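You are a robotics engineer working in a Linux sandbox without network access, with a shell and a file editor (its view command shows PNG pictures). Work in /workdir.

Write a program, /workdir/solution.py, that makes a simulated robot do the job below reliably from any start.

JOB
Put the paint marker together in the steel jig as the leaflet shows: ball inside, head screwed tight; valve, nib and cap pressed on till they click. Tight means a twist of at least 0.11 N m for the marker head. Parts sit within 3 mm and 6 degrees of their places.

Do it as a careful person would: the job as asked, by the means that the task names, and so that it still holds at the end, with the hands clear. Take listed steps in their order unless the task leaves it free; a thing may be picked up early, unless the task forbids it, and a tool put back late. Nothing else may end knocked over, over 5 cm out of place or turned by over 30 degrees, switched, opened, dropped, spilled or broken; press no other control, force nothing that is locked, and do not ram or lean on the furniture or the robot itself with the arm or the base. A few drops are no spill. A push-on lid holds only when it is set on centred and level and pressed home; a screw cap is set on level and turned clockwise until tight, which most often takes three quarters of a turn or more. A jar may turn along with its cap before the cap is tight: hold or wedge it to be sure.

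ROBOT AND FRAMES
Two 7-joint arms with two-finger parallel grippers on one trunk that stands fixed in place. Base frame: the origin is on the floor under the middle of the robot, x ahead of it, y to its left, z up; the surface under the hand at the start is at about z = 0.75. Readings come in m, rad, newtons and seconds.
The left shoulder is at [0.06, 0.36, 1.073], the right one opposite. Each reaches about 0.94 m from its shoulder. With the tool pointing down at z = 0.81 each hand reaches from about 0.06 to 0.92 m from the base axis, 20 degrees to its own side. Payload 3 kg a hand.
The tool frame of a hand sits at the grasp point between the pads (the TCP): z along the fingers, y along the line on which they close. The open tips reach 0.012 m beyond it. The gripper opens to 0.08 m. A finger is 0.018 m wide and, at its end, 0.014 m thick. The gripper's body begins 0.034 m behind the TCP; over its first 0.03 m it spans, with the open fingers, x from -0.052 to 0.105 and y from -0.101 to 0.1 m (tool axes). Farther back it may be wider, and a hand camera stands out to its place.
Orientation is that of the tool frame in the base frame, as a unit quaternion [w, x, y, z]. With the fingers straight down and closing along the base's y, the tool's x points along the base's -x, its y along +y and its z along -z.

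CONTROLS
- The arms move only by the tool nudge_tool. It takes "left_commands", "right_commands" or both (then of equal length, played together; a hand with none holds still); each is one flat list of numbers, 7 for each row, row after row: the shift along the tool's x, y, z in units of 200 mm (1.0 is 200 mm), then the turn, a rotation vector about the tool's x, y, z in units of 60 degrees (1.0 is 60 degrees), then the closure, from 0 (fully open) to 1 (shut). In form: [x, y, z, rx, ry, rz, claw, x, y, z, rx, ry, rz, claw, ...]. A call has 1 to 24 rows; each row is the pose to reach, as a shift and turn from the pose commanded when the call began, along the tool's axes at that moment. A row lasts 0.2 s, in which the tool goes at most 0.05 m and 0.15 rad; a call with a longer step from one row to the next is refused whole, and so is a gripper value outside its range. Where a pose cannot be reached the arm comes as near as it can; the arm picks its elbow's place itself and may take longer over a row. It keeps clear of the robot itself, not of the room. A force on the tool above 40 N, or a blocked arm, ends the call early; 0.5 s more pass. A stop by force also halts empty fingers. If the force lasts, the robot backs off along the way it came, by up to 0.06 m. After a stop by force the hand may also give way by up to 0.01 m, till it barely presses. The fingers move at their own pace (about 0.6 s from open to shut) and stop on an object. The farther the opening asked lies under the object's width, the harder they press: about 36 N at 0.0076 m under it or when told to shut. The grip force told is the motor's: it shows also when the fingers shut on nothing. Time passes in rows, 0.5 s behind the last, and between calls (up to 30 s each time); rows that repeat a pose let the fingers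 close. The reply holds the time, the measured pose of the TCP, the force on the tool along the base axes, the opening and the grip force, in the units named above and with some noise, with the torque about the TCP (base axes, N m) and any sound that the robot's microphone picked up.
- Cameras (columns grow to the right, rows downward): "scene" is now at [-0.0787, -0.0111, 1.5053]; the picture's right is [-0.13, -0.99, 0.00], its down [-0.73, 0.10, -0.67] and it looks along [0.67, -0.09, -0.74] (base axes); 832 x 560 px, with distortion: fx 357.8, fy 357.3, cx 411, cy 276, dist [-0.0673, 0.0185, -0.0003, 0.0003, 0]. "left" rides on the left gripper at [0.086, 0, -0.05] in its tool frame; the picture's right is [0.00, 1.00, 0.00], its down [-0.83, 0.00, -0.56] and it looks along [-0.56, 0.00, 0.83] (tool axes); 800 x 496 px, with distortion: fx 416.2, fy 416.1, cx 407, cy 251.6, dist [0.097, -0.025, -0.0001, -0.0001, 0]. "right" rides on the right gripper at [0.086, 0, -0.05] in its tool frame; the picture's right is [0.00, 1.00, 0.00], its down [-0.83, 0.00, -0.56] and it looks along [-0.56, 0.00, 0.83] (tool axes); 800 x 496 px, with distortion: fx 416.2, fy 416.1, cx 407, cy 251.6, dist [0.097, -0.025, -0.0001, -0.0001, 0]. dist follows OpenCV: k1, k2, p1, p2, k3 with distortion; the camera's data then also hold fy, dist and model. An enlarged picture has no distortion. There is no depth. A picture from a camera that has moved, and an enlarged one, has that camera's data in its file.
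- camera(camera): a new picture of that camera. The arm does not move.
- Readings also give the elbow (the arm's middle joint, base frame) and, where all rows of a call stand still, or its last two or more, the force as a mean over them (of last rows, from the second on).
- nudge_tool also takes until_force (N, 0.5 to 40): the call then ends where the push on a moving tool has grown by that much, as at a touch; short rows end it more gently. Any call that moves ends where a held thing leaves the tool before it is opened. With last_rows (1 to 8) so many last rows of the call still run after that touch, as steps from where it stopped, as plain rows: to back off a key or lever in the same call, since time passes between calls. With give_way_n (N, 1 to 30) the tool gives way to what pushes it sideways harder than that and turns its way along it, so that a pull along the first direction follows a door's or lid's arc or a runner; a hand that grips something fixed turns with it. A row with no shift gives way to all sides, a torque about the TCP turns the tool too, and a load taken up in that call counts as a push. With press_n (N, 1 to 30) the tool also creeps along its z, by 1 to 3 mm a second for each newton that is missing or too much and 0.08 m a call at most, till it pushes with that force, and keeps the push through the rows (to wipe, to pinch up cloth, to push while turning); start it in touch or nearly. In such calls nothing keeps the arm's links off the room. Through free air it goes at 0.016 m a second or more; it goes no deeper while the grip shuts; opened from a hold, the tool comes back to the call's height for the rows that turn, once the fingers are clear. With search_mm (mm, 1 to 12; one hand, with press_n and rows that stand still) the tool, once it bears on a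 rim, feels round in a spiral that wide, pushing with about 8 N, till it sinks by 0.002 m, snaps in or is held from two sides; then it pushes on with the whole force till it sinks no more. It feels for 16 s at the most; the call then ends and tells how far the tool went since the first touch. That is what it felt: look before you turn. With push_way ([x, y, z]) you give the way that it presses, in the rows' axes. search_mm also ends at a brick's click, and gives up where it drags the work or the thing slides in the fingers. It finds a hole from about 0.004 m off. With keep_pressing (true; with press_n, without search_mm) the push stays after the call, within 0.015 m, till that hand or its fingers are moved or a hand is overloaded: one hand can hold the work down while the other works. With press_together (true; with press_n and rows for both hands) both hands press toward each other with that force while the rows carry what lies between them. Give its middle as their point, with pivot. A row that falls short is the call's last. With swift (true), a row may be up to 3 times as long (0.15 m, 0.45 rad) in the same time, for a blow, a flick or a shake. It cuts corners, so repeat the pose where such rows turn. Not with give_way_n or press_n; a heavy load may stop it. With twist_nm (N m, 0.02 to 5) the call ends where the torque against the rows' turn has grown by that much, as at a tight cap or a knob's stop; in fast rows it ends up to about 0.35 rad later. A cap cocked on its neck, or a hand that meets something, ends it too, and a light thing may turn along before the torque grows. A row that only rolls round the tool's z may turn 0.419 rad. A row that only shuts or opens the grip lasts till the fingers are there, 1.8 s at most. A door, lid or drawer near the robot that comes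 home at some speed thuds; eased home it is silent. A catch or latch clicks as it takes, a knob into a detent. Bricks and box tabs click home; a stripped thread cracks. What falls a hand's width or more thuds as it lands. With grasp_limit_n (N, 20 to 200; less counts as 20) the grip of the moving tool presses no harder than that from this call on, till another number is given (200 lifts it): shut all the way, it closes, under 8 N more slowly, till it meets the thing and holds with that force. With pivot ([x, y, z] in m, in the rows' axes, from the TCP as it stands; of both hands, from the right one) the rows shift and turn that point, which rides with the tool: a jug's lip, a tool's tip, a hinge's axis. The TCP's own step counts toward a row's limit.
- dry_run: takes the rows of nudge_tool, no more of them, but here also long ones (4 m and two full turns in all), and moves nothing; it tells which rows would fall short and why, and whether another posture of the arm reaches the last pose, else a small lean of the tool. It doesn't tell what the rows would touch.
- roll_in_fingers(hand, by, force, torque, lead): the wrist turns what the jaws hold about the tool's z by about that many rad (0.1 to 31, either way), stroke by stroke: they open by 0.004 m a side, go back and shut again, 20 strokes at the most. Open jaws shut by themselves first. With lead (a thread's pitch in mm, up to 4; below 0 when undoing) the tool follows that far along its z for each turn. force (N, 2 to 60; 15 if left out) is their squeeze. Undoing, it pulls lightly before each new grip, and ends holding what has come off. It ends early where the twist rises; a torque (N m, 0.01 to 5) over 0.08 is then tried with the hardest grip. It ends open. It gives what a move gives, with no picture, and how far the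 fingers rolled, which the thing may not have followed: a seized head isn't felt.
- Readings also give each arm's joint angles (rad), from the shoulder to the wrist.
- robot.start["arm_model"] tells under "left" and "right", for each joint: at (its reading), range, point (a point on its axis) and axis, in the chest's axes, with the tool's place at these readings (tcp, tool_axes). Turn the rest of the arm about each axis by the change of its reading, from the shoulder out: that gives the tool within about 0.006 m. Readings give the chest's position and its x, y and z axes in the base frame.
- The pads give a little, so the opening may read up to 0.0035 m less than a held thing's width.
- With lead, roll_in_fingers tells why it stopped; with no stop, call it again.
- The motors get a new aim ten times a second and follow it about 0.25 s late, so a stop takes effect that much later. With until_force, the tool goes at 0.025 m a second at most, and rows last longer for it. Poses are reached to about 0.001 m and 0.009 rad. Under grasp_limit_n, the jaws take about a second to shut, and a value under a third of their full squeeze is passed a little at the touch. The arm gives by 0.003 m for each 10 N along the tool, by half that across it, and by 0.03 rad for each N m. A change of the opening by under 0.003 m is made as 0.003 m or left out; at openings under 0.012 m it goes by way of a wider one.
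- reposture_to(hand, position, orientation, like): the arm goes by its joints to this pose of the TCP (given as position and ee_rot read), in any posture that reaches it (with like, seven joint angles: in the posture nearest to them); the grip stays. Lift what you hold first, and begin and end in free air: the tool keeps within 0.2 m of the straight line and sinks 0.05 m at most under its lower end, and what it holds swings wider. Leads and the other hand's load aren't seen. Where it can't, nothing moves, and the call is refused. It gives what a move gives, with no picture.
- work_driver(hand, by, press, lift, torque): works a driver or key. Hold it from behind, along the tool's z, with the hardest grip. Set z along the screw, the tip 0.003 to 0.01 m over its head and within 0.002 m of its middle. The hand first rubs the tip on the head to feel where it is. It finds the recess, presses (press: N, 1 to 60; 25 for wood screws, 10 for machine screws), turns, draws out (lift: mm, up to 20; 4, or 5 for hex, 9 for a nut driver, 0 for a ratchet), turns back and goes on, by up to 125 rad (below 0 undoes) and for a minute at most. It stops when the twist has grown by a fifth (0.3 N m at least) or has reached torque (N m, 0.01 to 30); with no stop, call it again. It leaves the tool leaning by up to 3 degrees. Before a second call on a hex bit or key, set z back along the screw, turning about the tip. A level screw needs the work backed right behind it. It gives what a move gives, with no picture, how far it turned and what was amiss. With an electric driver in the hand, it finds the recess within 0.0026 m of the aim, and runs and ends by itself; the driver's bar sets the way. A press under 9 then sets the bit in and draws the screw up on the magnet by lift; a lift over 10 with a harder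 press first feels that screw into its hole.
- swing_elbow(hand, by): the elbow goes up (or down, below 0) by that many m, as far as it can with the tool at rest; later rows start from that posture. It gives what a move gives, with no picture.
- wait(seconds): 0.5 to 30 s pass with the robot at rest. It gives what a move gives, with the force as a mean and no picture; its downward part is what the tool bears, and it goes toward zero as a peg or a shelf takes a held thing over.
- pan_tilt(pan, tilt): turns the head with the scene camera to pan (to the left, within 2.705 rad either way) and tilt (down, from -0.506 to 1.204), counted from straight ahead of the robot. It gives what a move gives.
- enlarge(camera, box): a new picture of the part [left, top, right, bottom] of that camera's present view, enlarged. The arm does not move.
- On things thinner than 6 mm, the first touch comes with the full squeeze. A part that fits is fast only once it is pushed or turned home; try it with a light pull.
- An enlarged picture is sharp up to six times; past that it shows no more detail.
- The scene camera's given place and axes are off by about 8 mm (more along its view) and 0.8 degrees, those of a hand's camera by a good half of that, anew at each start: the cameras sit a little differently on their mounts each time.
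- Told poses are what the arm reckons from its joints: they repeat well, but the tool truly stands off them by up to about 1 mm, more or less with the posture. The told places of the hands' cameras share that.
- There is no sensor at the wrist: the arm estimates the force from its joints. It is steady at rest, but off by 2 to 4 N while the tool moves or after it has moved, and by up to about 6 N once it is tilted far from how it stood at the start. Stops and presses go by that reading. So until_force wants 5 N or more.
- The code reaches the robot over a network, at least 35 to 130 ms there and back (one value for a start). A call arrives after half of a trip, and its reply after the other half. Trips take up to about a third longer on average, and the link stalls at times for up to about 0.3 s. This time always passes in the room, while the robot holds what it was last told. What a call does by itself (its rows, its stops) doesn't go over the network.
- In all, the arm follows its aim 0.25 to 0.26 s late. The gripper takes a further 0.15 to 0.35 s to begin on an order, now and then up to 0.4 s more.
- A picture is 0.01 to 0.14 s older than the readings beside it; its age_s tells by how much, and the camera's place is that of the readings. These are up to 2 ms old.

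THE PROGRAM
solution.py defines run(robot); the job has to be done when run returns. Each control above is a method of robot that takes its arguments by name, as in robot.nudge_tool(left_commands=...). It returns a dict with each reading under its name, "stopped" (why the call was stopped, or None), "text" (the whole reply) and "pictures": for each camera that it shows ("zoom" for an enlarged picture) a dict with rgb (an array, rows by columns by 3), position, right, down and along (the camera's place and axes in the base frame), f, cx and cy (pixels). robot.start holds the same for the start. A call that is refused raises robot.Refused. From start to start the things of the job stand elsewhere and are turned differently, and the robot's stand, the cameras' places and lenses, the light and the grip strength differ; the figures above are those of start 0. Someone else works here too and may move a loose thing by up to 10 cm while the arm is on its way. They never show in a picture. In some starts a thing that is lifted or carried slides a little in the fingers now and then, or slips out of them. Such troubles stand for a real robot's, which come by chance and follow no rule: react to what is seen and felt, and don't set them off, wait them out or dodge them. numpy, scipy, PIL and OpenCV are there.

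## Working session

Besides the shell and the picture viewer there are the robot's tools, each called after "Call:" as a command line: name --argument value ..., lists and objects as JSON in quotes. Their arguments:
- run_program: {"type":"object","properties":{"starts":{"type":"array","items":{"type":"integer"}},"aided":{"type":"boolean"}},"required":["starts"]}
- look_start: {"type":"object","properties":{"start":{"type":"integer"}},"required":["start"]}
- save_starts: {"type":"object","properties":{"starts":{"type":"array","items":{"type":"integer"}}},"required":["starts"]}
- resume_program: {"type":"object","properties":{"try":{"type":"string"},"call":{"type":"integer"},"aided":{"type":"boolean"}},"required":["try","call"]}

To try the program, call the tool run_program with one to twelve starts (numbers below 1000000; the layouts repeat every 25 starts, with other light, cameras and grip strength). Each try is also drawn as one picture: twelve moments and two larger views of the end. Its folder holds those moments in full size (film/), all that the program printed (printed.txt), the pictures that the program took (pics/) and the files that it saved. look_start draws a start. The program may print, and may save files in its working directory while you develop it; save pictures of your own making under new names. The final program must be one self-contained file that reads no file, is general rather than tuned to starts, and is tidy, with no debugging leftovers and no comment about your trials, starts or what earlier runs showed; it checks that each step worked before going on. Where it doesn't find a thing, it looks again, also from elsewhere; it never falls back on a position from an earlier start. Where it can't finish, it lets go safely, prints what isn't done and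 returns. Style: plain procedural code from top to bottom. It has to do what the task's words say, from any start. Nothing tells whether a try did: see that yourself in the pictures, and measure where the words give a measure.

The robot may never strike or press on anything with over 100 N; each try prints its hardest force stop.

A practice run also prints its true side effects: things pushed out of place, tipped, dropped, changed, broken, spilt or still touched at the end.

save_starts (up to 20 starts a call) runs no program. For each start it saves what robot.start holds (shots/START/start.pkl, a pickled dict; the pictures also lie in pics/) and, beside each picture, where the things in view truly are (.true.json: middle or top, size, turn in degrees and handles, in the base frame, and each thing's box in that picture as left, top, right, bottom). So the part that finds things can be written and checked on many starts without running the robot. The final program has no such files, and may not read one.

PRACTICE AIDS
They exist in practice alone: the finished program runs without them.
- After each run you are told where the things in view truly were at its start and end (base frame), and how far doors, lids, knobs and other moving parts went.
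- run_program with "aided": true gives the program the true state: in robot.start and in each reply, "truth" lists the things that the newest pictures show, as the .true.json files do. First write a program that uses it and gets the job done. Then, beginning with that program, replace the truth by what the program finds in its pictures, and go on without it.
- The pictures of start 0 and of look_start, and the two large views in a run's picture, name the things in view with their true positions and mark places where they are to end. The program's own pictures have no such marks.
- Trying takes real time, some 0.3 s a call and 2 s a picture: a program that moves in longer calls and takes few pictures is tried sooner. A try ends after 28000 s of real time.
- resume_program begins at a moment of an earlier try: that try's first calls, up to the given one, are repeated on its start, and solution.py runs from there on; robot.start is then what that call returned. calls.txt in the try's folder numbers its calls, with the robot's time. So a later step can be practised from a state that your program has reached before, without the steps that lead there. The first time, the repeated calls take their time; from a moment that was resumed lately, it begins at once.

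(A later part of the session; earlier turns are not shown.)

View /workdir/tmp/m1.png

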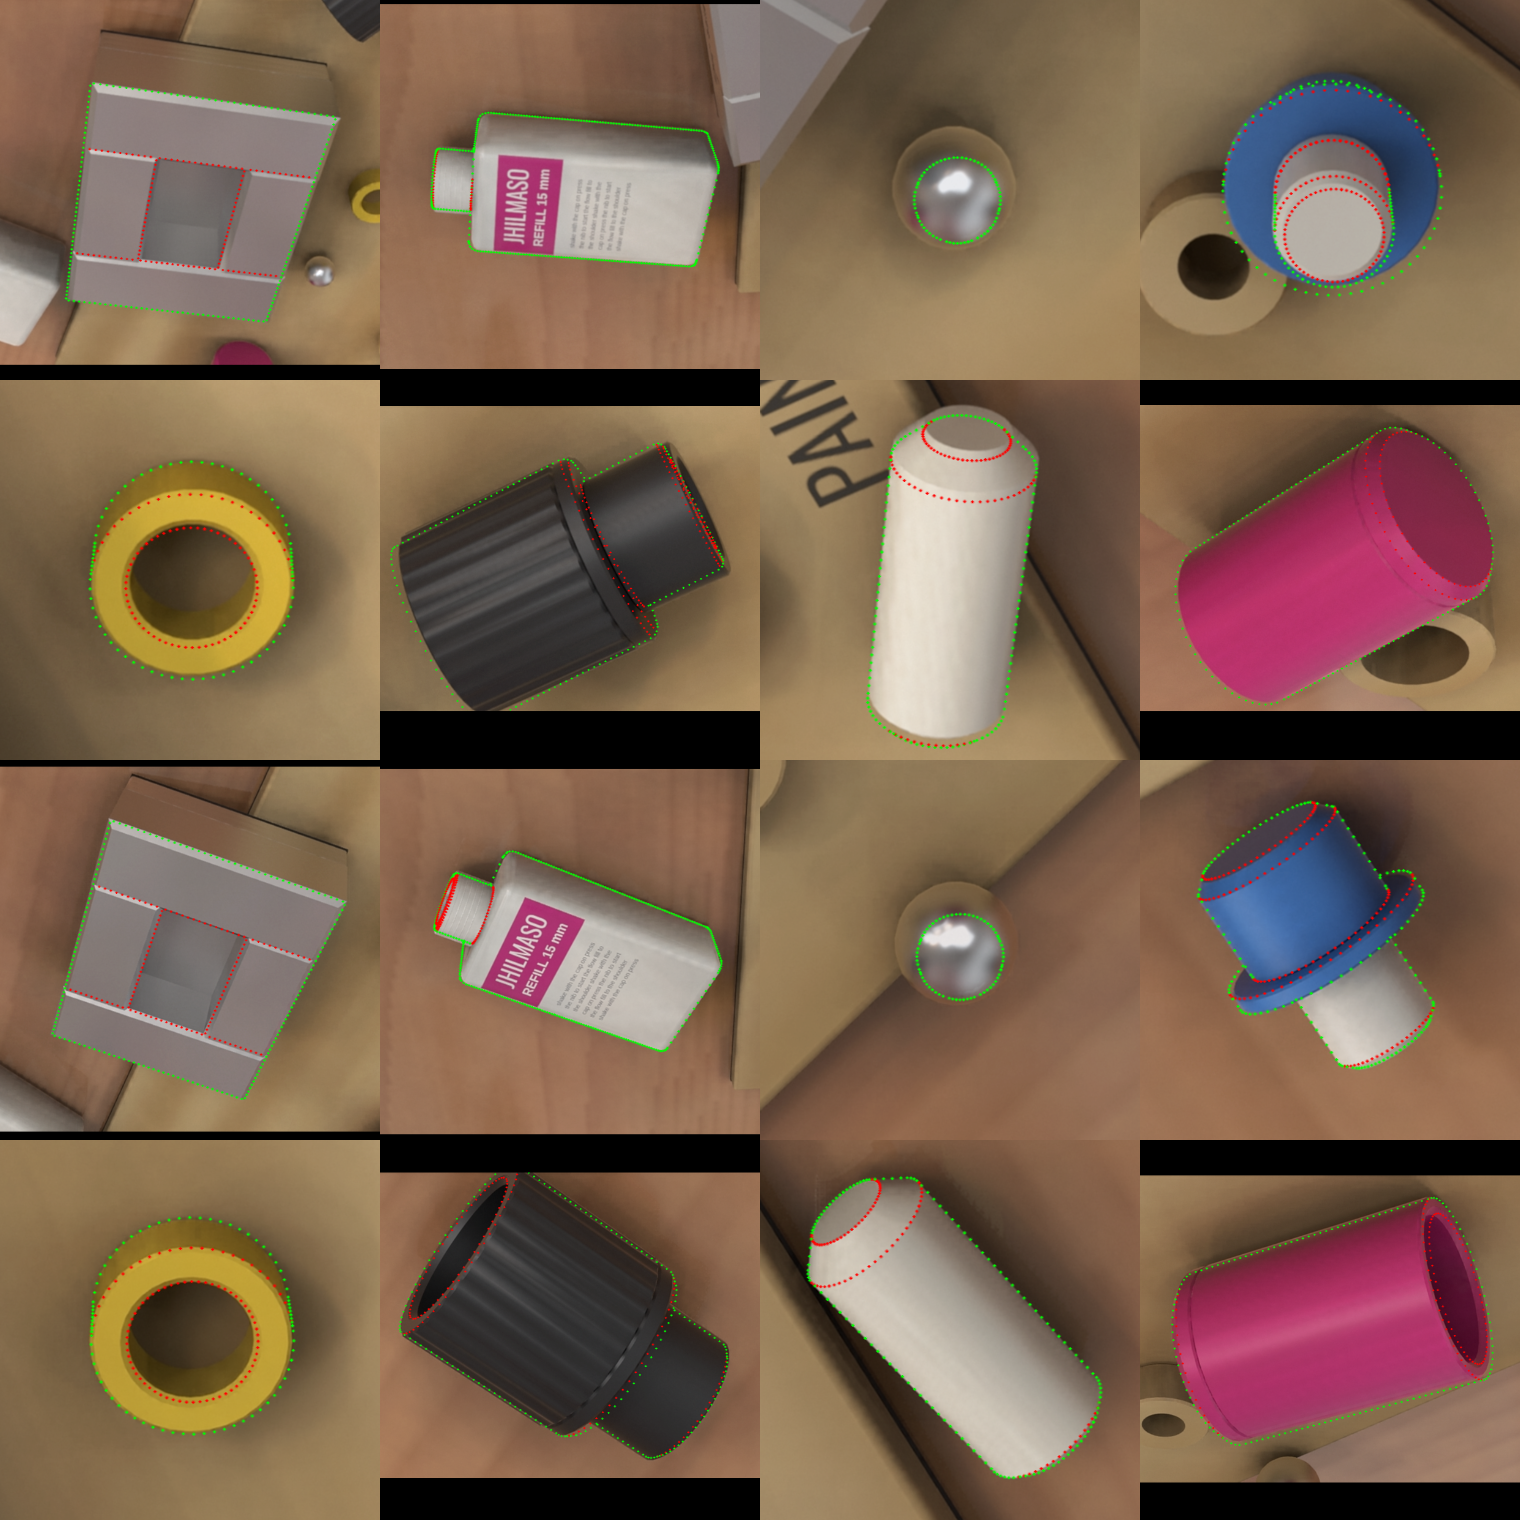

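```bash
cd /workdir; ls; wc -l p*.py; cat p1_core.py
```

```text
base.py
data.py
dev_motion.py
devlib.py
ex1.py
mont.py
p1_core.py
p2_edges.py
p2a_shapes.py
p2b_models.py
p2c_tones.py
p2d_find.py
pics
runs
shots
solution.py
start0
t1.py
t2.py
t2b.py
t3.py
t4.py
t5.py
tab.py
tmp
  123 p1_core.py
   98 p2_edges.py
   90 p2a_shapes.py
   16 p2b_models.py
   33 p2c_tones.py
   98 p2d_find.py
  458 total
import re

import cv2
import numpy as np
from scipy.spatial.transform import Rotation

MM = 0.001
UP = np.array([0.0, 0.0, 1.0])
DOWN = np.diag([-1.0, 1.0, -1.0])
HANDS = ("left", "right")
SIDE = {"left": 1.0, "right": -1.0}

state = {}


# ---------------------------------------------------------------- geometry

def unit(v):
    v = np.asarray(v, float)
    return v / np.maximum(np.linalg.norm(v, axis=-1, keepdims=True), 1e-12)


def turn(vector):
    return Rotation.from_rotvec(vector).as_matrix()


def about(axis, degrees):
    return turn(np.multiply.outer(np.radians(degrees), np.eye(3)["xyz".index(axis)]))


def turn_vector(R):
    return Rotation.from_matrix(R).as_rotvec()


def pose(R, p):
    R, p = np.asarray(R, float), np.asarray(p, float)
    T = np.zeros(np.broadcast_shapes(R.shape[:-2], p.shape[:-1]) + (4, 4))
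    T[..., :3, :3], T[..., :3, 3], T[..., 3, 3] = R, p, 1.0
    return T


def shift(v):
    return pose(np.eye(3), v)


def inverse(T):
    return np.linalg.inv(T)


def apply(T, points):
    return np.asarray(points, float) @ T[:3, :3].T + T[:3, 3]


def swing(a, b):
    """The shortest turn that takes direction a to direction b."""
    axis = np.cross(a, b)
    if np.linalg.norm(axis) < 1e-9:
        axis = np.cross(a, [0.6, 0.8, 0.1])
    return turn(unit(axis) * np.arccos(np.clip(unit(a) @ unit(b), -1, 1)))


def angle(a, b):
    return np.degrees(np.arccos(np.clip(np.sum(unit(a) * unit(b), axis=-1), -1, 1)))


# -------------------------------------------------------------- kinematics

def load_arms(start):
    chest = pose(np.array(start["chest axes"]).T, start["chest position"])
    state["arm"] = {}
    for hand in HANDS:
        m = start["arm_model"][hand]
        state["arm"][hand] = {
            "at": np.array(m["at"]), "range": np.array(m["range"]),
            "point": apply(chest, m["point"]), "axis": unit(np.array(m["axis"]) @ chest[:3, :3].T),
            "tool": chest @ pose(turn(turn_vector(np.array(m["tool_axes"]).T)), m["tcp"])}


def forward(hand, q):
    """Tool poses, joint points and joint axes for rows of joint angles."""
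    arm = state["arm"][hand]
    R, t = np.tile(np.eye(3), (len(q), 1, 1)), np.zeros((len(q), 3))
    points, axes = np.zeros((2, len(q), 7, 3))
    for j in range(7):
        points[:, j], axes[:, j] = R @ arm["point"][j] + t, R @ arm["axis"][j]
        R = R @ turn(np.outer(q[:, j] - arm["at"][j], arm["axis"][j]))
        t = points[:, j] - R @ arm["point"][j]
    return pose(R, t) @ arm["tool"], points, axes


def solve(hand, goals, seed=None, steps=40):
    """Joint angles for tool poses, elbow up; with the strain of each posture (inf: out of reach)."""
    arm = state["arm"][hand]
    low, high = arm["range"][:, 0] + 0.12, arm["range"][:, 1] - 0.12
    low[3] = 0.62
    if seed is None:
        out = goals[:, :3, 3] - 0.15 * goals[:, :3, 2] - arm["point"][0]
        q = np.tile([0.0, 0.3, 0.0, 1.9, 0.0, 0.9, 0.0], (len(goals), 1))
        q[:, 0] = np.arctan2(out[:, 1], out[:, 0]) * np.sign(arm["axis"][0, 2])
        T, _, axes = forward(hand, q)
        x = np.array([swing(g[:3, 2], t[:3, 2]) @ g[:3, 0] for g, t in zip(goals, T)])
        roll = np.arctan2(np.sum(np.cross(T[:, :3, 0], x) * axes[:, 6], 1), np.sum(T[:, :3, 0] * x, 1))
        middle = arm["range"][6].mean()
        q[:, 6] = (roll - middle + np.pi) % (2 * np.pi) - np.pi + middle
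    else:
        q = np.array(np.broadcast_to(seed, (len(goals), 7)))
    for step in range(steps + 1):
        T, points, axes = forward(hand, q)
        miss = np.hstack([goals[:, :3, 3] - T[:, :3, 3],
                          0.3 * turn_vector(goals[:, :3, :3] @ T[:, :3, :3].transpose(0, 2, 1))])
        J = np.concatenate([np.cross(axes, T[:, None, :3, 3] - points), 0.3 * axes], 2).transpose(0, 2, 1)
        JJ = J @ J.transpose(0, 2, 1)
        if step == steps:
            break
        rest = -0.15 * q * [0, 0, 1, 0, 0.3, 0, 0] * (seed is None and step < steps - 10)
        push = np.linalg.solve(JJ + 3e-4 * np.eye(6), miss[..., None] - J @ rest[..., None])
        dq = (J.transpose(0, 2, 1) @ push)[..., 0] + rest
        q = np.clip(q + dq / np.maximum(1, np.abs(dq).max(1, keepdims=True) / 0.4), low, high)
    room = np.minimum(q - low, high - q)
    agility = np.sqrt(np.maximum(np.linalg.eigvalsh(JJ)[:, 0], 0))
    strain = (np.maximum(0, 1 - room / 0.45) ** 2).sum(1) + 2 * np.maximum(0, 1 - agility / 0.08) ** 2
    strain += 0.15 * (q[:, 2] ** 2 + q[:, 4] ** 2)
    return q, np.where(np.linalg.norm(miss, axis=1) < 1.0 * MM, strain, np.inf)
```

```bash
cd /workdir; cat p2_edges.py p2a_shapes.py p2b_models.py p2c_tones.py
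```

```text
# ------------------------------------------------------------ edge fitting

def project(view, points):
    c = (np.asarray(points) - view["eye"][:3, 3]) @ view["eye"][:3, :3]
    return view["centre"] + view["f"] * c[..., :2] / np.maximum(c[..., 2:], 0.01)


def ray(view, pixel):
    xy = (np.asarray(pixel, float) - view["centre"]) / view["f"]
    return unit(np.concatenate([xy, np.ones(xy.shape[:-1] + (1,))], -1) @ view["eye"][:3, :3].T)


def sample(image, pixels):
    flat = pixels.reshape(len(pixels), -1, 2).astype(np.float32)
    values = cv2.remap(image, flat, None, cv2.INTER_LINEAR, borderMode=cv2.BORDER_REPLICATE)
    return values.reshape(pixels.shape[:-1] + image.shape[2:])


def in_sight(view, pixels):
    height, width = view["rgb"].shape[:2]
    inside = np.all((pixels > 3) & (pixels < [width - 4, height - 4]), -1)
    return inside & (sample(view["free"], pixels) > 0.9)


def contrast(view, blur):
    """The picture as brightness and two colour differences, smoothed by about that many pixels."""
    blur = round(1.5 ** round(np.log(max(blur, 0.7)) / np.log(1.5)), 1)
    if blur not in view["smooth"]:
        mix = np.array([[0.3, 0.5, 0.2], [1.2, -1.2, 0.0], [0.6, 0.6, -1.2]], np.float32)
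        view["smooth"][blur] = cv2.GaussianBlur(cv2.transform(view["rgb"] ** 0.6, mix), (0, 0), blur)
    return view["smooth"][blur]


def segments(lines, spacing):
    """Points and directions along straight edges."""
    points, along = [], []
    for a, b in np.asarray(lines, float):
        n = max(2, int(np.linalg.norm(b - a) / spacing))
        points.append(a + np.outer((np.arange(n) + 0.5) / n, b - a))
        along.append(np.tile(unit(b - a), (n, 1)))
    points = np.vstack(points)
    return points, np.vstack(along), np.zeros_like(points), np.full(len(points), "", "U8")


def find_edges(view, T, edges, reach):
    """For each edge point in sight: where it is, which way is across, how far off the picture's edge lies."""
    points, along, outward, tones = edges
    points = apply(T, points)
    along = along @ T[:3, :3].T
    sight = points - view["eye"][:3, 3]
    across = unit(np.cross(along, sight))
    across *= np.where(np.sum(across * (outward @ T[:3, :3].T), 1) < 0, -1, 1)[:, None]
    pixel = np.linalg.norm(sight, axis=1).mean() / view["f"]
    step = max(reach / 10, 0.7 * pixel)
    offsets = step * np.arange(-14, 15)
    lines = points[:, None] + offsets[:, None] * across[:, None]
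    pixels = project(view, lines[:, :, None] + 2 * step * np.arange(-1, 2)[:, None] * along[:, None, None])
    colours = sample(contrast(view, 0.6 * step / pixel), pixels).mean(2)
    strength = np.linalg.norm(colours[:, 4:-2] - colours[:, 2:-4], axis=2)
    for name in set(tones) - {""}:
        own = tones == name
        total = np.cumsum(sample(tone(view, name), pixels[own]).mean(2), 1)
        fall = (total[:, 2:-4] - np.pad(total, ((0, 0), (1, 0)))[:, :-7] - total[:, 6:] + total[:, 3:-3]) / 3
        strength[own] *= 0.35 + np.clip(fall, -0.25, 1)
    offsets = offsets[3:-3]
    peak = (strength[:, 1:-1] >= strength[:, :-2]) & (strength[:, 1:-1] > strength[:, 2:])
    liking = peak * np.sqrt(strength[:, 1:-1]) * np.exp(-0.5 * (offsets[1:-1] / max(reach, 4 * step)) ** 2)
    best, rows = 1 + liking.argmax(1), np.arange(len(points))
    a, b, c = strength[rows, best - 1], strength[rows, best], strength[rows, best + 1]
    off = offsets[best] + step * np.clip(0.5 * (a - c) / np.minimum(a - 2 * b + c, -1e-9), -0.5, 0.5)
    weight = np.clip((b - 0.012) / 0.04, 0, 1) * (liking.max(1) > 0)
    seen = in_sight(view, pixels[:, [11, 14, 17], 1]).all(1)
    return points[seen], across[seen], off[seen], weight[seen], seen


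def fit_edges(edges_of, T, views, reaches, slack=(0.02, 0.02, 0.02, 0.5, 0.5, 0.5)):
    """Moves a pose till its edges lie on the pictures'; slack says how far it may stray (m, rad).

    Returns the pose and the share of the edges in sight that the pictures bear out.
    """
    first, T, support = T, T.copy(), 0.0
    hold = np.diag(1 / np.square(slack))
    for reach in reaches:
        found = [find_edges(view, T, edges_of(T, view, reach), reach)[:4] for view in views]
        points, across, off, weight = (np.concatenate(column) for column in zip(*found))
        if len(off) < 12:
            return T, 0.0
        J = np.hstack([across, np.cross(points - T[:3, 3], across)])
        strayed = np.r_[T[:3, 3] - first[:3, 3], turn_vector(T[:3, :3] @ first[:3, :3].T)]
        move = np.zeros(6)
        for scale in reach * np.array([1.0, 0.6, 0.35, 0.25, 0.2, 0.2]):
            w = weight / (1 + ((off - J @ move) / scale) ** 2) ** 2 / (4 * scale) ** 2
            move = np.linalg.solve(J.T @ (w[:, None] * J) + hold, J.T @ (w * off) - hold @ strayed)
        T = pose(turn(move[3:]) @ T[:3, :3], T[:3, 3] + move[:3])
        support = np.mean(weight * np.exp(-0.5 * ((off - J @ move) / (0.35 * reach)) ** 2))
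    return T, support


# ------------------------------------------------------------------ shapes

def solid(profile, tone, half=(0, 0), creased=True, lift=0.0):
    """A body swept from a profile of (radius, height) in mm, from the bottom round the outside to the top.

    With half, the sweep goes round a rectangle of those half sides, which gives a box with round corners.
    """
    half = np.array(half) * MM
    if half.any():
        base, normal = [], []
        corners = half * np.array([[1, 1], [-1, 1], [-1, -1], [1, -1], [1, 1]])
        for k in range(4):
            run = np.linspace(corners[k], corners[k + 1], 14)[1:-1]
            base += [corners[k]] * 7 + list(run)
            normal += list(90 * k + np.linspace(0, 90, 7)) + [90 * k + 90] * len(run)
    else:
        base, normal = np.zeros((60, 2)), np.arange(60) * 6
    normal = about("z", np.array(normal, float))[:, :, 0]
    profile = (np.array(profile, float) + [0, lift]) * MM
    rings = np.pad(base, ((0, 0), (0, 1))) + profile[:, :1, None] * normal + profile[:, 1:, None] * UP
    slope = unit(np.diff(profile, axis=0))
    tall = np.flatnonzero(np.diff(profile[:, 1]) > 1.6 * MM)
    slabs = [(profile[k:k + 2, 0].max(), max(profile[k, 1] - 1.6 * MM, profile[0, 1]),
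              min(profile[k + 1, 1] + 1.6 * MM, profile[-1, 1])) for k in tall]
    return {"profile": profile, "tone": tone, "half": half, "creased": creased, "rings": rings, "normal": normal,
            "faces": slope[:, 1:, None] * normal - slope[:, :1, None] * UP, "slabs": slabs}


def sphere(radius, tone, lift=0.0):
    a = np.radians(np.linspace(-90, 90, 11))
    return solid(radius * np.c_[np.cos(a), np.sin(a)], tone, creased=False, lift=lift)


def off_axis(body, points):
    d = np.abs(points[..., :2]) - body["half"]
    return np.linalg.norm(np.maximum(d, 0), axis=-1) + np.minimum(d.max(-1), 0)


def distance(shape, points):
    """How far points lie outside a shape (below 0: inside)."""
    least = np.full(points.shape[:-1], np.inf)
    for body in shape:
        out = off_axis(body, points)
        for radius, low, high in body["slabs"]:
            a, b = out - radius, np.maximum(low - points[..., 2], points[..., 2] - high)
            least = np.minimum(least, np.hypot(np.maximum(a, 0), np.maximum(b, 0)) + np.minimum(np.maximum(a, b), 0))
    return least


def hidden(shape, points, eye):
    """Which points the shape covers, seen from the eye."""
    way = points[:, None] + np.geomspace(0.7 * MM, 0.08, 26)[:, None] * unit(eye - points)[:, None]
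    covered = np.zeros(len(points), bool)
    for body in shape:
        r, z = body["profile"].T
        within = (way[..., 2] > z[0] + 0.1 * MM) & (way[..., 2] < z[-1] - 0.1 * MM)
        covered |= (within & (off_axis(body, way) < np.interp(way[..., 2], z, r) - 0.15 * MM)).any(1)
    return covered


def outline(shape, eye, with_creases):
    """The shape's edges as seen from the eye: points, directions, outward normals and the tone inside."""
    columns = []
    for body in shape:
        rings, faces, normal = body["rings"], body["faces"], body["normal"]
        facing = np.sum(faces * (eye - rings[:-1]), 2)
        front = facing > 0
        around = np.cross(UP, normal)
        for k in range(len(rings)):
            below, above = max(k - 1, 0), min(k, len(faces) - 1)
            rim = front[below] != front[above]
            crease = front[below] & front[above] & body["creased"] & (with_creases or below == above)
            keep = (rim | crease) & (body["profile"][k, 0] > 0.1 * MM)
            columns.append((rings[k, keep], around[keep], (faces[below] + faces[above])[keep],
                            np.where(rim[keep], body["tone"], "")))
        for k, j in zip(*np.nonzero(front != np.roll(front, -1, 1))):
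            i = (j + 1) % len(normal)
            share = facing[k, j] / (facing[k, j] - facing[k, i])
            points, along = segments([rings[k:k + 2, j] * (1 - share) + rings[k:k + 2, i] * share], 1.0 * MM)[:2]
            columns.append((points, along, np.tile(faces[k, j], (len(points), 1)), np.full(len(points), body["tone"])))
    points, along, outward, tones = (np.concatenate(column) for column in zip(*columns))
    keep = ~hidden(shape, points, eye) & (np.linalg.norm(np.cross(along, unit(eye - points)), axis=1) > 0.2)
    return points[keep], along[keep], outward[keep], tones[keep]


def rectangle(x, y, z):
    corners = np.array([[x, y, z], [-x, y, z], [-x, -y, z], [x, -y, z]])
    return [[corners[k - 1], corners[k]] for k in range(4)]


# Each part has its origin in the middle of its underside and z up, as it stands in the finished marker.
SHAPES = {
    "jig": [solid([(0, 0), (0.01, 0), (0.01, 36), (0, 36)], "pale", half=(50, 40))],
    "barrel": [solid([(0, 0), (2, 0), (3.4, 0.6), (4, 2), (4, 82), (3.1, 84.1), (1, 85), (0, 85)], "print",
                     half=(19, 10), creased=False),
               solid([(11, 85), (11, 98.5), (10.5, 99), (8.8, 99)], "pale")],
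    "ball": [sphere(6.35, "", lift=6.35)],
    "valve": [solid([(0, 0), (7, 0), (8.5, 1.5), (8.5, 12), (11.5, 12), (11.5, 14), (6, 14)], "blue"),
              solid([(6, 14), (6, 25), (5, 26), (0, 26)], "pale")],
    "ring": [solid([(6.8, 0), (10.5, 0), (10.5, 9), (6.8, 9)], "yellow")],
    "head": [solid([(13, 0), (15.7, 0), (15.7, 30), (15, 31), (11, 31), (11, 44.3), (10.3, 45), (8, 45)], "dark")],
    "nib": [solid([(0, 0), (6.3, 0), (7.5, 1.2), (7.5, 32), (4.5, 35), (0, 35)], "pale")],
    "cap": [solid([(12, 0), (14.5, 0), (14.5, 41.5), (13, 43), (0, 43)], "pink")],
}


# ----------------------------------------------------------------- colours

def soft(value, width):
    return np.clip(0.5 + value / (2 * width), 0, 1).astype(np.float32)


def tone(view, name):
    """For each pixel, how much it looks like that material, from 0 to 1."""
    tones = view["tones"]
    if not tones:
        red, green, blue = cv2.split(np.log(cv2.GaussianBlur(view["rgb"], (0, 0), 1.0) + 0.016))
        a, b = red - green, green - blue
        light = (red + green + blue) / 3 - np.log(0.45)
        tint = np.abs(a) + np.abs(b)
        tones["pink"] = soft(a - b - 0.9, 0.3)
        tones["blue"] = soft(-a - b - 0.35, 0.15)
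        tones["yellow"] = soft(b - 0.5 * a - 0.5, 0.12)
        tones["pale"] = soft(0.24 - tint, 0.1) * soft(light + 0.35, 0.15)
        tones["dark"] = soft(0.3 - tint, 0.12) * soft(-0.25 - light, 0.15)
        tones["print"] = np.minimum(tones["pale"] + soft(a - b - 0.3, 0.2) * soft(0.05 - b, 0.05), 1)
        tones["board"] = soft(b - a - 0.05, 0.04) * soft(a + b - 0.3, 0.08)
    return tones[name]


def make_view(rgb, eye, f, centre, free):
    """A picture made ready for measuring, with the wood brought to a set brightness."""
    logs = np.log(rgb[::4, ::4][free[::4, ::4] > 0.5] + 0.016)
    wood = (logs[:, 0] - logs[:, 2] > 0.35) & (logs[:, 1] - logs[:, 2] > 0.12) & (logs[:, 1] - logs[:, 2] < 0.5)
    level = np.exp(np.median(logs[wood].mean(1))) if wood.sum() > 0.05 * len(wood) else 0.45
    return {"rgb": (rgb * np.clip(0.45 / level, 0.5, 2.0)).astype(np.float32), "eye": eye, "f": f,
            "centre": np.array(centre, float), "free": free, "tones": {}, "smooth": {}}
```

```bash
cd /workdir; cat p2d_find.py devlib.py data.py t5.py dev_motion.py ex1.py
```

```text
# ----------------------------------------------------------- finding parts

TABLE_Z = 0.75
BOARD_Z = 0.758
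BALL_GLINT = [sphere(4.5, "pale", lift=8.6)]
JIG_TOP = [solid([(0, 35.9), (0.01, 35.9), (0.01, 36), (0, 36)], "pale", half=(49.5, 39.5))]
LOOKS = dict(SHAPES, ball=BALL_GLINT, jig=JIG_TOP)
HEIGHT = {name: max(body["profile"][-1, 1] for body in shape) for name, shape in SHAPES.items()}
RESTS = {
    "jig": [(0, 0)], "barrel": [(0, 0), (90, 0), (90, 90)], "ball": [(0, 0)],
    "valve": [(0, 0), (76, 0), (115, 0)], "ring": [(0, 0), (32, 0), (90, 0)],
    "head": [(90, 0), (0, 0), (180, 0)], "nib": [(90, 0), (0, 0), (180, 0)], "cap": [(90, 0), (0, 0), (180, 0)],
}


def surface(shape):
    return np.vstack([body["rings"].reshape(-1, 3) for body in shape])


def middle(name, T):
    return apply(T, HEIGHT[name] / 2 * UP)


def jig_edges():
    lines = rectangle(49.5, 39.5, 35.5) + rectangle(24, 15, 35.5)
    lines += [[[x, y, 35.5], [x, 2.4 * y, 35.5]] for x in (-24, 24) for y in (-16, 16)]
    points, along, outward, tones = segments(np.array(lines) * MM, 2 * MM)
    rim = np.abs(np.abs(points[:, :2]) - [49.5 * MM, 39.5 * MM]) < 0.01 * MM
    outward[:, :2] = rim * np.sign(points[:, :2])
    return points, along, outward, np.where(rim.any(1), "pale", "")


def edges_of(name):
    if name == "jig":
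        return lambda T, view, reach: jig_edges()
    return lambda T, view, reach: outline(LOOKS[name], apply(inverse(T), view["eye"][:3, 3]), reach < 0.65 * MM)


def on_level(view, pixel, z):
    way = ray(view, pixel)
    return view["eye"][:3, 3] + way * ((z - view["eye"][2, 3]) / np.minimum(way[..., 2], -0.05))[..., None]


def paint(shape, T, view, size):
    """Draws which of the shape's bodies each pixel shows (0: none)."""
    canvas = np.zeros(size, np.uint8)
    pieces = [(number, apply(T, body["rings"][k:k + 2].reshape(-1, 3))) for number, body in enumerate(shape, 1)
              for k in range(len(body["rings"]) - 1) if body["profile"][k + 1, 1] > body["profile"][k, 1]]
    for number, points in sorted(pieces, key=lambda piece: -np.linalg.norm(piece[1].mean(0) - view["eye"][:3, 3])):
        hull = cv2.convexHull(np.round(16 * project(view, points)).astype(np.int32))
        cv2.fillConvexPoly(canvas, hull, number, cv2.LINE_8, 4)
    return canvas


def guesses(name, view, pixel, play):
    """Resting poses of a part within play (m) of a pixel, best match of its colours first."""
    shape, grain = LOOKS[name], (1.6 if name in ("jig", "barrel") else 0.55) * MM
    span = np.linalg.norm(surface(SHAPES[name]) - HEIGHT[name] / 2 * UP, axis=1).max() + 8 * grain
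    far = np.linalg.norm(on_level(view, pixel, BOARD_Z + 0.015) - view["eye"][:3, 3])
    small = {"eye": pose(swing(view["eye"][:3, 2], ray(view, pixel)) @ view["eye"][:3, :3], view["eye"][:3, 3]),
             "f": far / grain}
    inner, outer = int(1.15 * span / grain), int((1.15 * span + play) / grain) + 1
    window = dict(small, centre=np.array([outer, outer], float))
    grid = np.stack(np.meshgrid(*[np.arange(2 * outer + 1)] * 2), -1)
    source = project(view, small["eye"][:3, 3] + ray(window, grid))
    known = in_sight(view, source)
    maps = [np.where(known, sample(cv2.GaussianBlur(tone(view, body["tone"]), (0, 0), 0.4 * view["f"] / small["f"]),
                                   source), np.float32(0.2)) for body in shape]
    results = []
    for tilt, roll in RESTS[name]:
        round_about = tilt % 180 == 0 and name not in ("jig", "barrel")
        for yaw in [0] if round_about else range(0, 180 if tilt == 0 else 360, 10 if name == "jig" else 15):
            R = about("z", yaw) @ about("y", tilt) @ about("z", roll)
            centre = R @ (HEIGHT[name] / 2 * UP)
            level = BOARD_Z - 3 * MM + centre[2] - (surface(SHAPES[name]) @ R[2]).min()
            T = pose(R, on_level(view, pixel, level) - centre)
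            canvas = paint(shape, T, dict(small, centre=np.array([inner, inner], float)), (2 * inner + 1,) * 2)
            band = (cv2.dilate(canvas, cv2.getStructuringElement(cv2.MORPH_ELLIPSE, (11, 11))) > 0) & (canvas == 0)
            score = sum(cv2.matchTemplate(seen, ((canvas == number) / np.sum(canvas > 0)).astype(np.float32),
                                          cv2.TM_CCORR) for number, seen in enumerate(maps, 1))
            score -= cv2.matchTemplate(np.maximum.reduce(maps), (band / band.sum()).astype(np.float32), cv2.TM_CCORR)
            _, best, _, place = cv2.minMaxLoc(score)
            results.append((best, pose(R, on_level(window, np.add(place, inner), level) - centre)))
    return sorted(results, key=lambda result: -result[0])


def flipped(name, T):
    return T @ pose(about("x", 180.0), HEIGHT[name] * UP)


def refine(name, T, views, first=3 * MM, stray=0.01):
    """Fits a part's pose to the pictures, from a guess that is good to about first."""
    last = 1.0 * MM if name in ("ball", "jig", "barrel") else 0.5 * MM
    reaches = list(np.geomspace(max(first, last), last, 5)) + [last]
    turning = 1e-4 if name == "ball" else 0.25
    return fit_edges(edges_of(name), T, views, reaches, (stray,) * 3 + (turning,) * 3)
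for _f in ['p1_core.py','p2a_shapes.py','p2b_models.py','p2c_tones.py','p2_edges.py','p2d_find.py']: exec(open('/workdir/'+_f).read())
from data import *
from mont import mont
np.set_printoptions(precision=2,suppress=True,linewidth=200)
FULL={'jig':'steel jig','barrel':'marker barrel','ball':'mixing ball','valve':'marker valve','ring':'yellow flow ring','head':'marker head','nib':'marker nib','cap':'marker cap'}
M0=np.load('/workdir/tmp/M0.npy'); FX,FT=pickle.load(open('/workdir/tmp/fingfit2.pkl','rb'))
GAUGE=shift([0.0004,-0.00012,-0.0004])
def views_of(d):
    i=2*DIRS2.index(d) if d in DIRS2 else 8+2*DIRS.index(d)
    o,t=load(d); V={}
    for k,hh in enumerate(HANDS):
        M=GAUGE@inverse(FT[i+k])@M0
        oo=[x for x in o if x[1]==hh]; wh=[]
        for tag,h,p,T,w in oo:
            if tag[:4]=='open':
                v=dict(eye=M,f=p['f'],centre=np.array([p['cx'],p['cy']]))
                wh.append(np.median(sample(p['rgb'].astype(np.float32),project(v,np.array([[[0.008,(2*int(tag[4])-1)*0.052,z] for z in np.linspace(-0.002,0.008,30)]])))[0],0))
        wh=np.mean(wh,0); gain=wh.mean()/wh/255
        for tag,h,p,T,w in oo:
            V.setdefault((tag,h),[]).append(make_view(p['rgb']*gain.astype(np.float32),T@M,p['f'],(p['cx'],p['cy']),np.ones(p['rgb'].shape[:2],np.float32)))
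    return V,t
def draw(v,T,ed,im=None):
    if im is None: im=np.clip(v['rgb'][...,::-1]*255,0,255).astype(np.uint8).copy()
    e=ed(T,v,0.0005)
    for u,t in zip(project(v,apply(T,e[0])),e[3]):
        if abs(u).max()<5000: cv2.circle(im,tuple(int(x) for x in np.round(u*8)),8,(0,255,0) if t else (0,0,255),-1,cv2.LINE_AA,3)
    return im
def crop(v,P,im,w=0.035,size=380):
    u=project(v,P); r=w*v['f']/np.linalg.norm(P-v['eye'][:3,3]); s=size/2/r
    return cv2.warpAffine(im,np.array([[s,0,size/2-s*u[0]],[0,s,size/2-s*u[1]]]),(size,size),flags=cv2.INTER_LINEAR)
import pickle,glob,cv2,numpy as np
def load(d):
    out,tr=pickle.load(open(d+'/views.pkl','rb'))
    res=[]
    for tag,h,p,T,w in out:
        p=dict(p); p['rgb']=cv2.imdecode(p['rgb'],1); res.append((tag,h,p,T,w))
    return res,{t['name']:t for t in tr}
DIRS=sorted(glob.glob('/workdir/runs/009_*'),key=lambda d:int(d.split('start')[1]))
def grid(im,step=50):
    im=im.copy()
    for x in range(0,im.shape[1],step): cv2.line(im,(x,0),(x,6),(0,255,0),1); cv2.putText(im,str(x),(x,18),0,0.35,(0,255,0),1)
    for y in range(0,im.shape[0],step): cv2.line(im,(0,y),(6,y),(0,255,0),1); cv2.putText(im,str(y),(8,y+4),0,0.35,(0,255,0),1)
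    return im
DIRS2=sorted(glob.glob('/workdir/runs/010_*'),key=lambda d:int(d.split('start')[1]))
from devlib import *
import time
fits=[];ims=[]
for d in DIRS2:
    V,t=views_of(d)
    for n,fn in FULL.items():
        vs=[v for h in HANDS for v in V.get((fn,h),[])]
        P=np.array(t[fn]['centre']); t0=time.time()
        g=guesses(n,vs[0],project(vs[0],P+[0.003,-0.002,0]),0.012); t1=time.time()
        c=[T for s,T in g[:3]]
        if n in('cap','nib','barrel') : c.append(flipped(n,c[0]))
        r=[refine(n,T,vs,4*MM) for T in c]
        T,s=max(r,key=lambda x:x[1]); fits.append((d,n,T))
        print(d[-2:],'%-6s'%n,len(vs),'g %.2f'%g[0][0],np.array([x[1] for x in r]),(middle(n,T)-P)*1000,'tilt %.1f'%angle(T[:3,2],UP),t[fn]['tilt'],'%.1fs %.1fs'%(t1-t0,time.time()-t1))
        if d in DIRS2[:2]: ims.append(crop(vs[0],P,draw(vs[0],T,edges_of(n)),0.07 if n in('jig','barrel') else 0.03 if n in('head','cap') else 0.02))
pickle.dump(fits,open('tmp/fits.pkl','wb')); mont(ims,'tmp/m1.png',4)
import pickle
def order(name, **arguments):
    reply = getattr(state["robot"], name)(**arguments)
    if "left_position" in reply:
        state["reply"] = reply
    return reply
def tool(hand):
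    w, x, y, z = state["reply"][hand + "_ee_rot"]
    return pose(Rotation.from_quat([x, y, z, w]).as_matrix(), state["reply"][hand + "_position"])
def joints(hand): return np.array(state["reply"][hand + "_joint angles"])
def line(hand,goal,claw=0,step=0.04,**kw):
    for it in range(6):
        D=inverse(tool(hand))@goal
        d=D[:3,3]; w=turn_vector(D[:3,:3])
        n=max(1,int(np.ceil(max(np.linalg.norm(d)/step,np.linalg.norm(w)/0.14))))
        rows=[]
        for k in range(1,min(n,23)+1):
            rows+=list(d*k/n/0.2)+list(w*k/n/(np.pi/3))+[claw]
        rows+=rows[-7:]
        r=order('nudge_tool',**{hand+'_commands':[float(x) for x in rows]},**kw)
        if n<=23 or r['stopped']: break
    return r
def keep(tag,h,pic):
    p=dict(pic); p['rgb']=cv2.imencode('.png',p['rgb'])[1]
    state.setdefault('out',[]).append((tag,h,p,tool(h),state['reply'][h+'_grip_width']))
def zoombox(h,box,tag):
    keep(tag,h,order('enlarge',camera=h,box=box)['pictures']['zoom'])
def run(robot):
    state.update(robot=robot,reply=robot.start); load_arms(robot.start)
    T={t['name']:t for t in robot.start['truth']}
    B=np.array(T['paint marker board']['centre'])
    for h in HANDS: line(h,pose(DOWN,[0.33,0.38*SIDE[h],1.15]))
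    rng=np.random.default_rng(0)
    for h in HANDS:
        s=SIDE[h]
        line(h,pose(about('y',18)@DOWN,[0.50,B[1]+0.03*s,1.1]))
        zoombox(h,[60,356,290,496],'open0'); zoombox(h,[520,356,750,496],'open1')
        order('nudge_tool',**{h+'_commands':[0,0,0,0,0,0,0.85]}); order('nudge_tool',**{h+'_commands':[0,0,0,0,0,0,0.85]})
        zoombox(h,[277,346,537,496],'shut')
        order('nudge_tool',**{h+'_commands':[0,0,0,0,0,0,0]})
        for n in ['steel jig','mixing ball','yellow flow ring','marker valve','marker head','marker nib','marker cap','marker barrel']:
            P=np.array(T[n]['centre'])
            for k in range(2):
                G=[]
                for _ in range(60):
                    R=about('z',rng.uniform(-70,70))@about('y',rng.uniform(-20,35))@DOWN
                    G.append(pose(R,P-R@(np.array([0.086,0,-0.05])+np.array([-0.563,0,0.8265])*(0.3 if n in('steel jig','marker barrel') else 0.25))))
                G=np.array(G); q,st=solve(h,G)
                ok=[i for i in range(60) if st[i]<0.5 and G[i,2,3]>0.89 and G[i,1,3]>B[1]-0.15]
                if not ok: continue
                line(h,G[ok[0]])
                w=150 if n in ('steel jig','marker barrel') else 64; hh=w*0.62
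                zoombox(h,[int(407-w),int(251-hh),int(407+w),int(251+hh)],n)
        line(h,pose(DOWN,[0.5,B[1]+0.03*s,1.1]))
        if h=='left': line(h,pose(DOWN,[0.33,0.38*SIDE[h],1.15]))
    pickle.dump((state['out'],robot.start['truth']),open('views.pkl','wb'))
```

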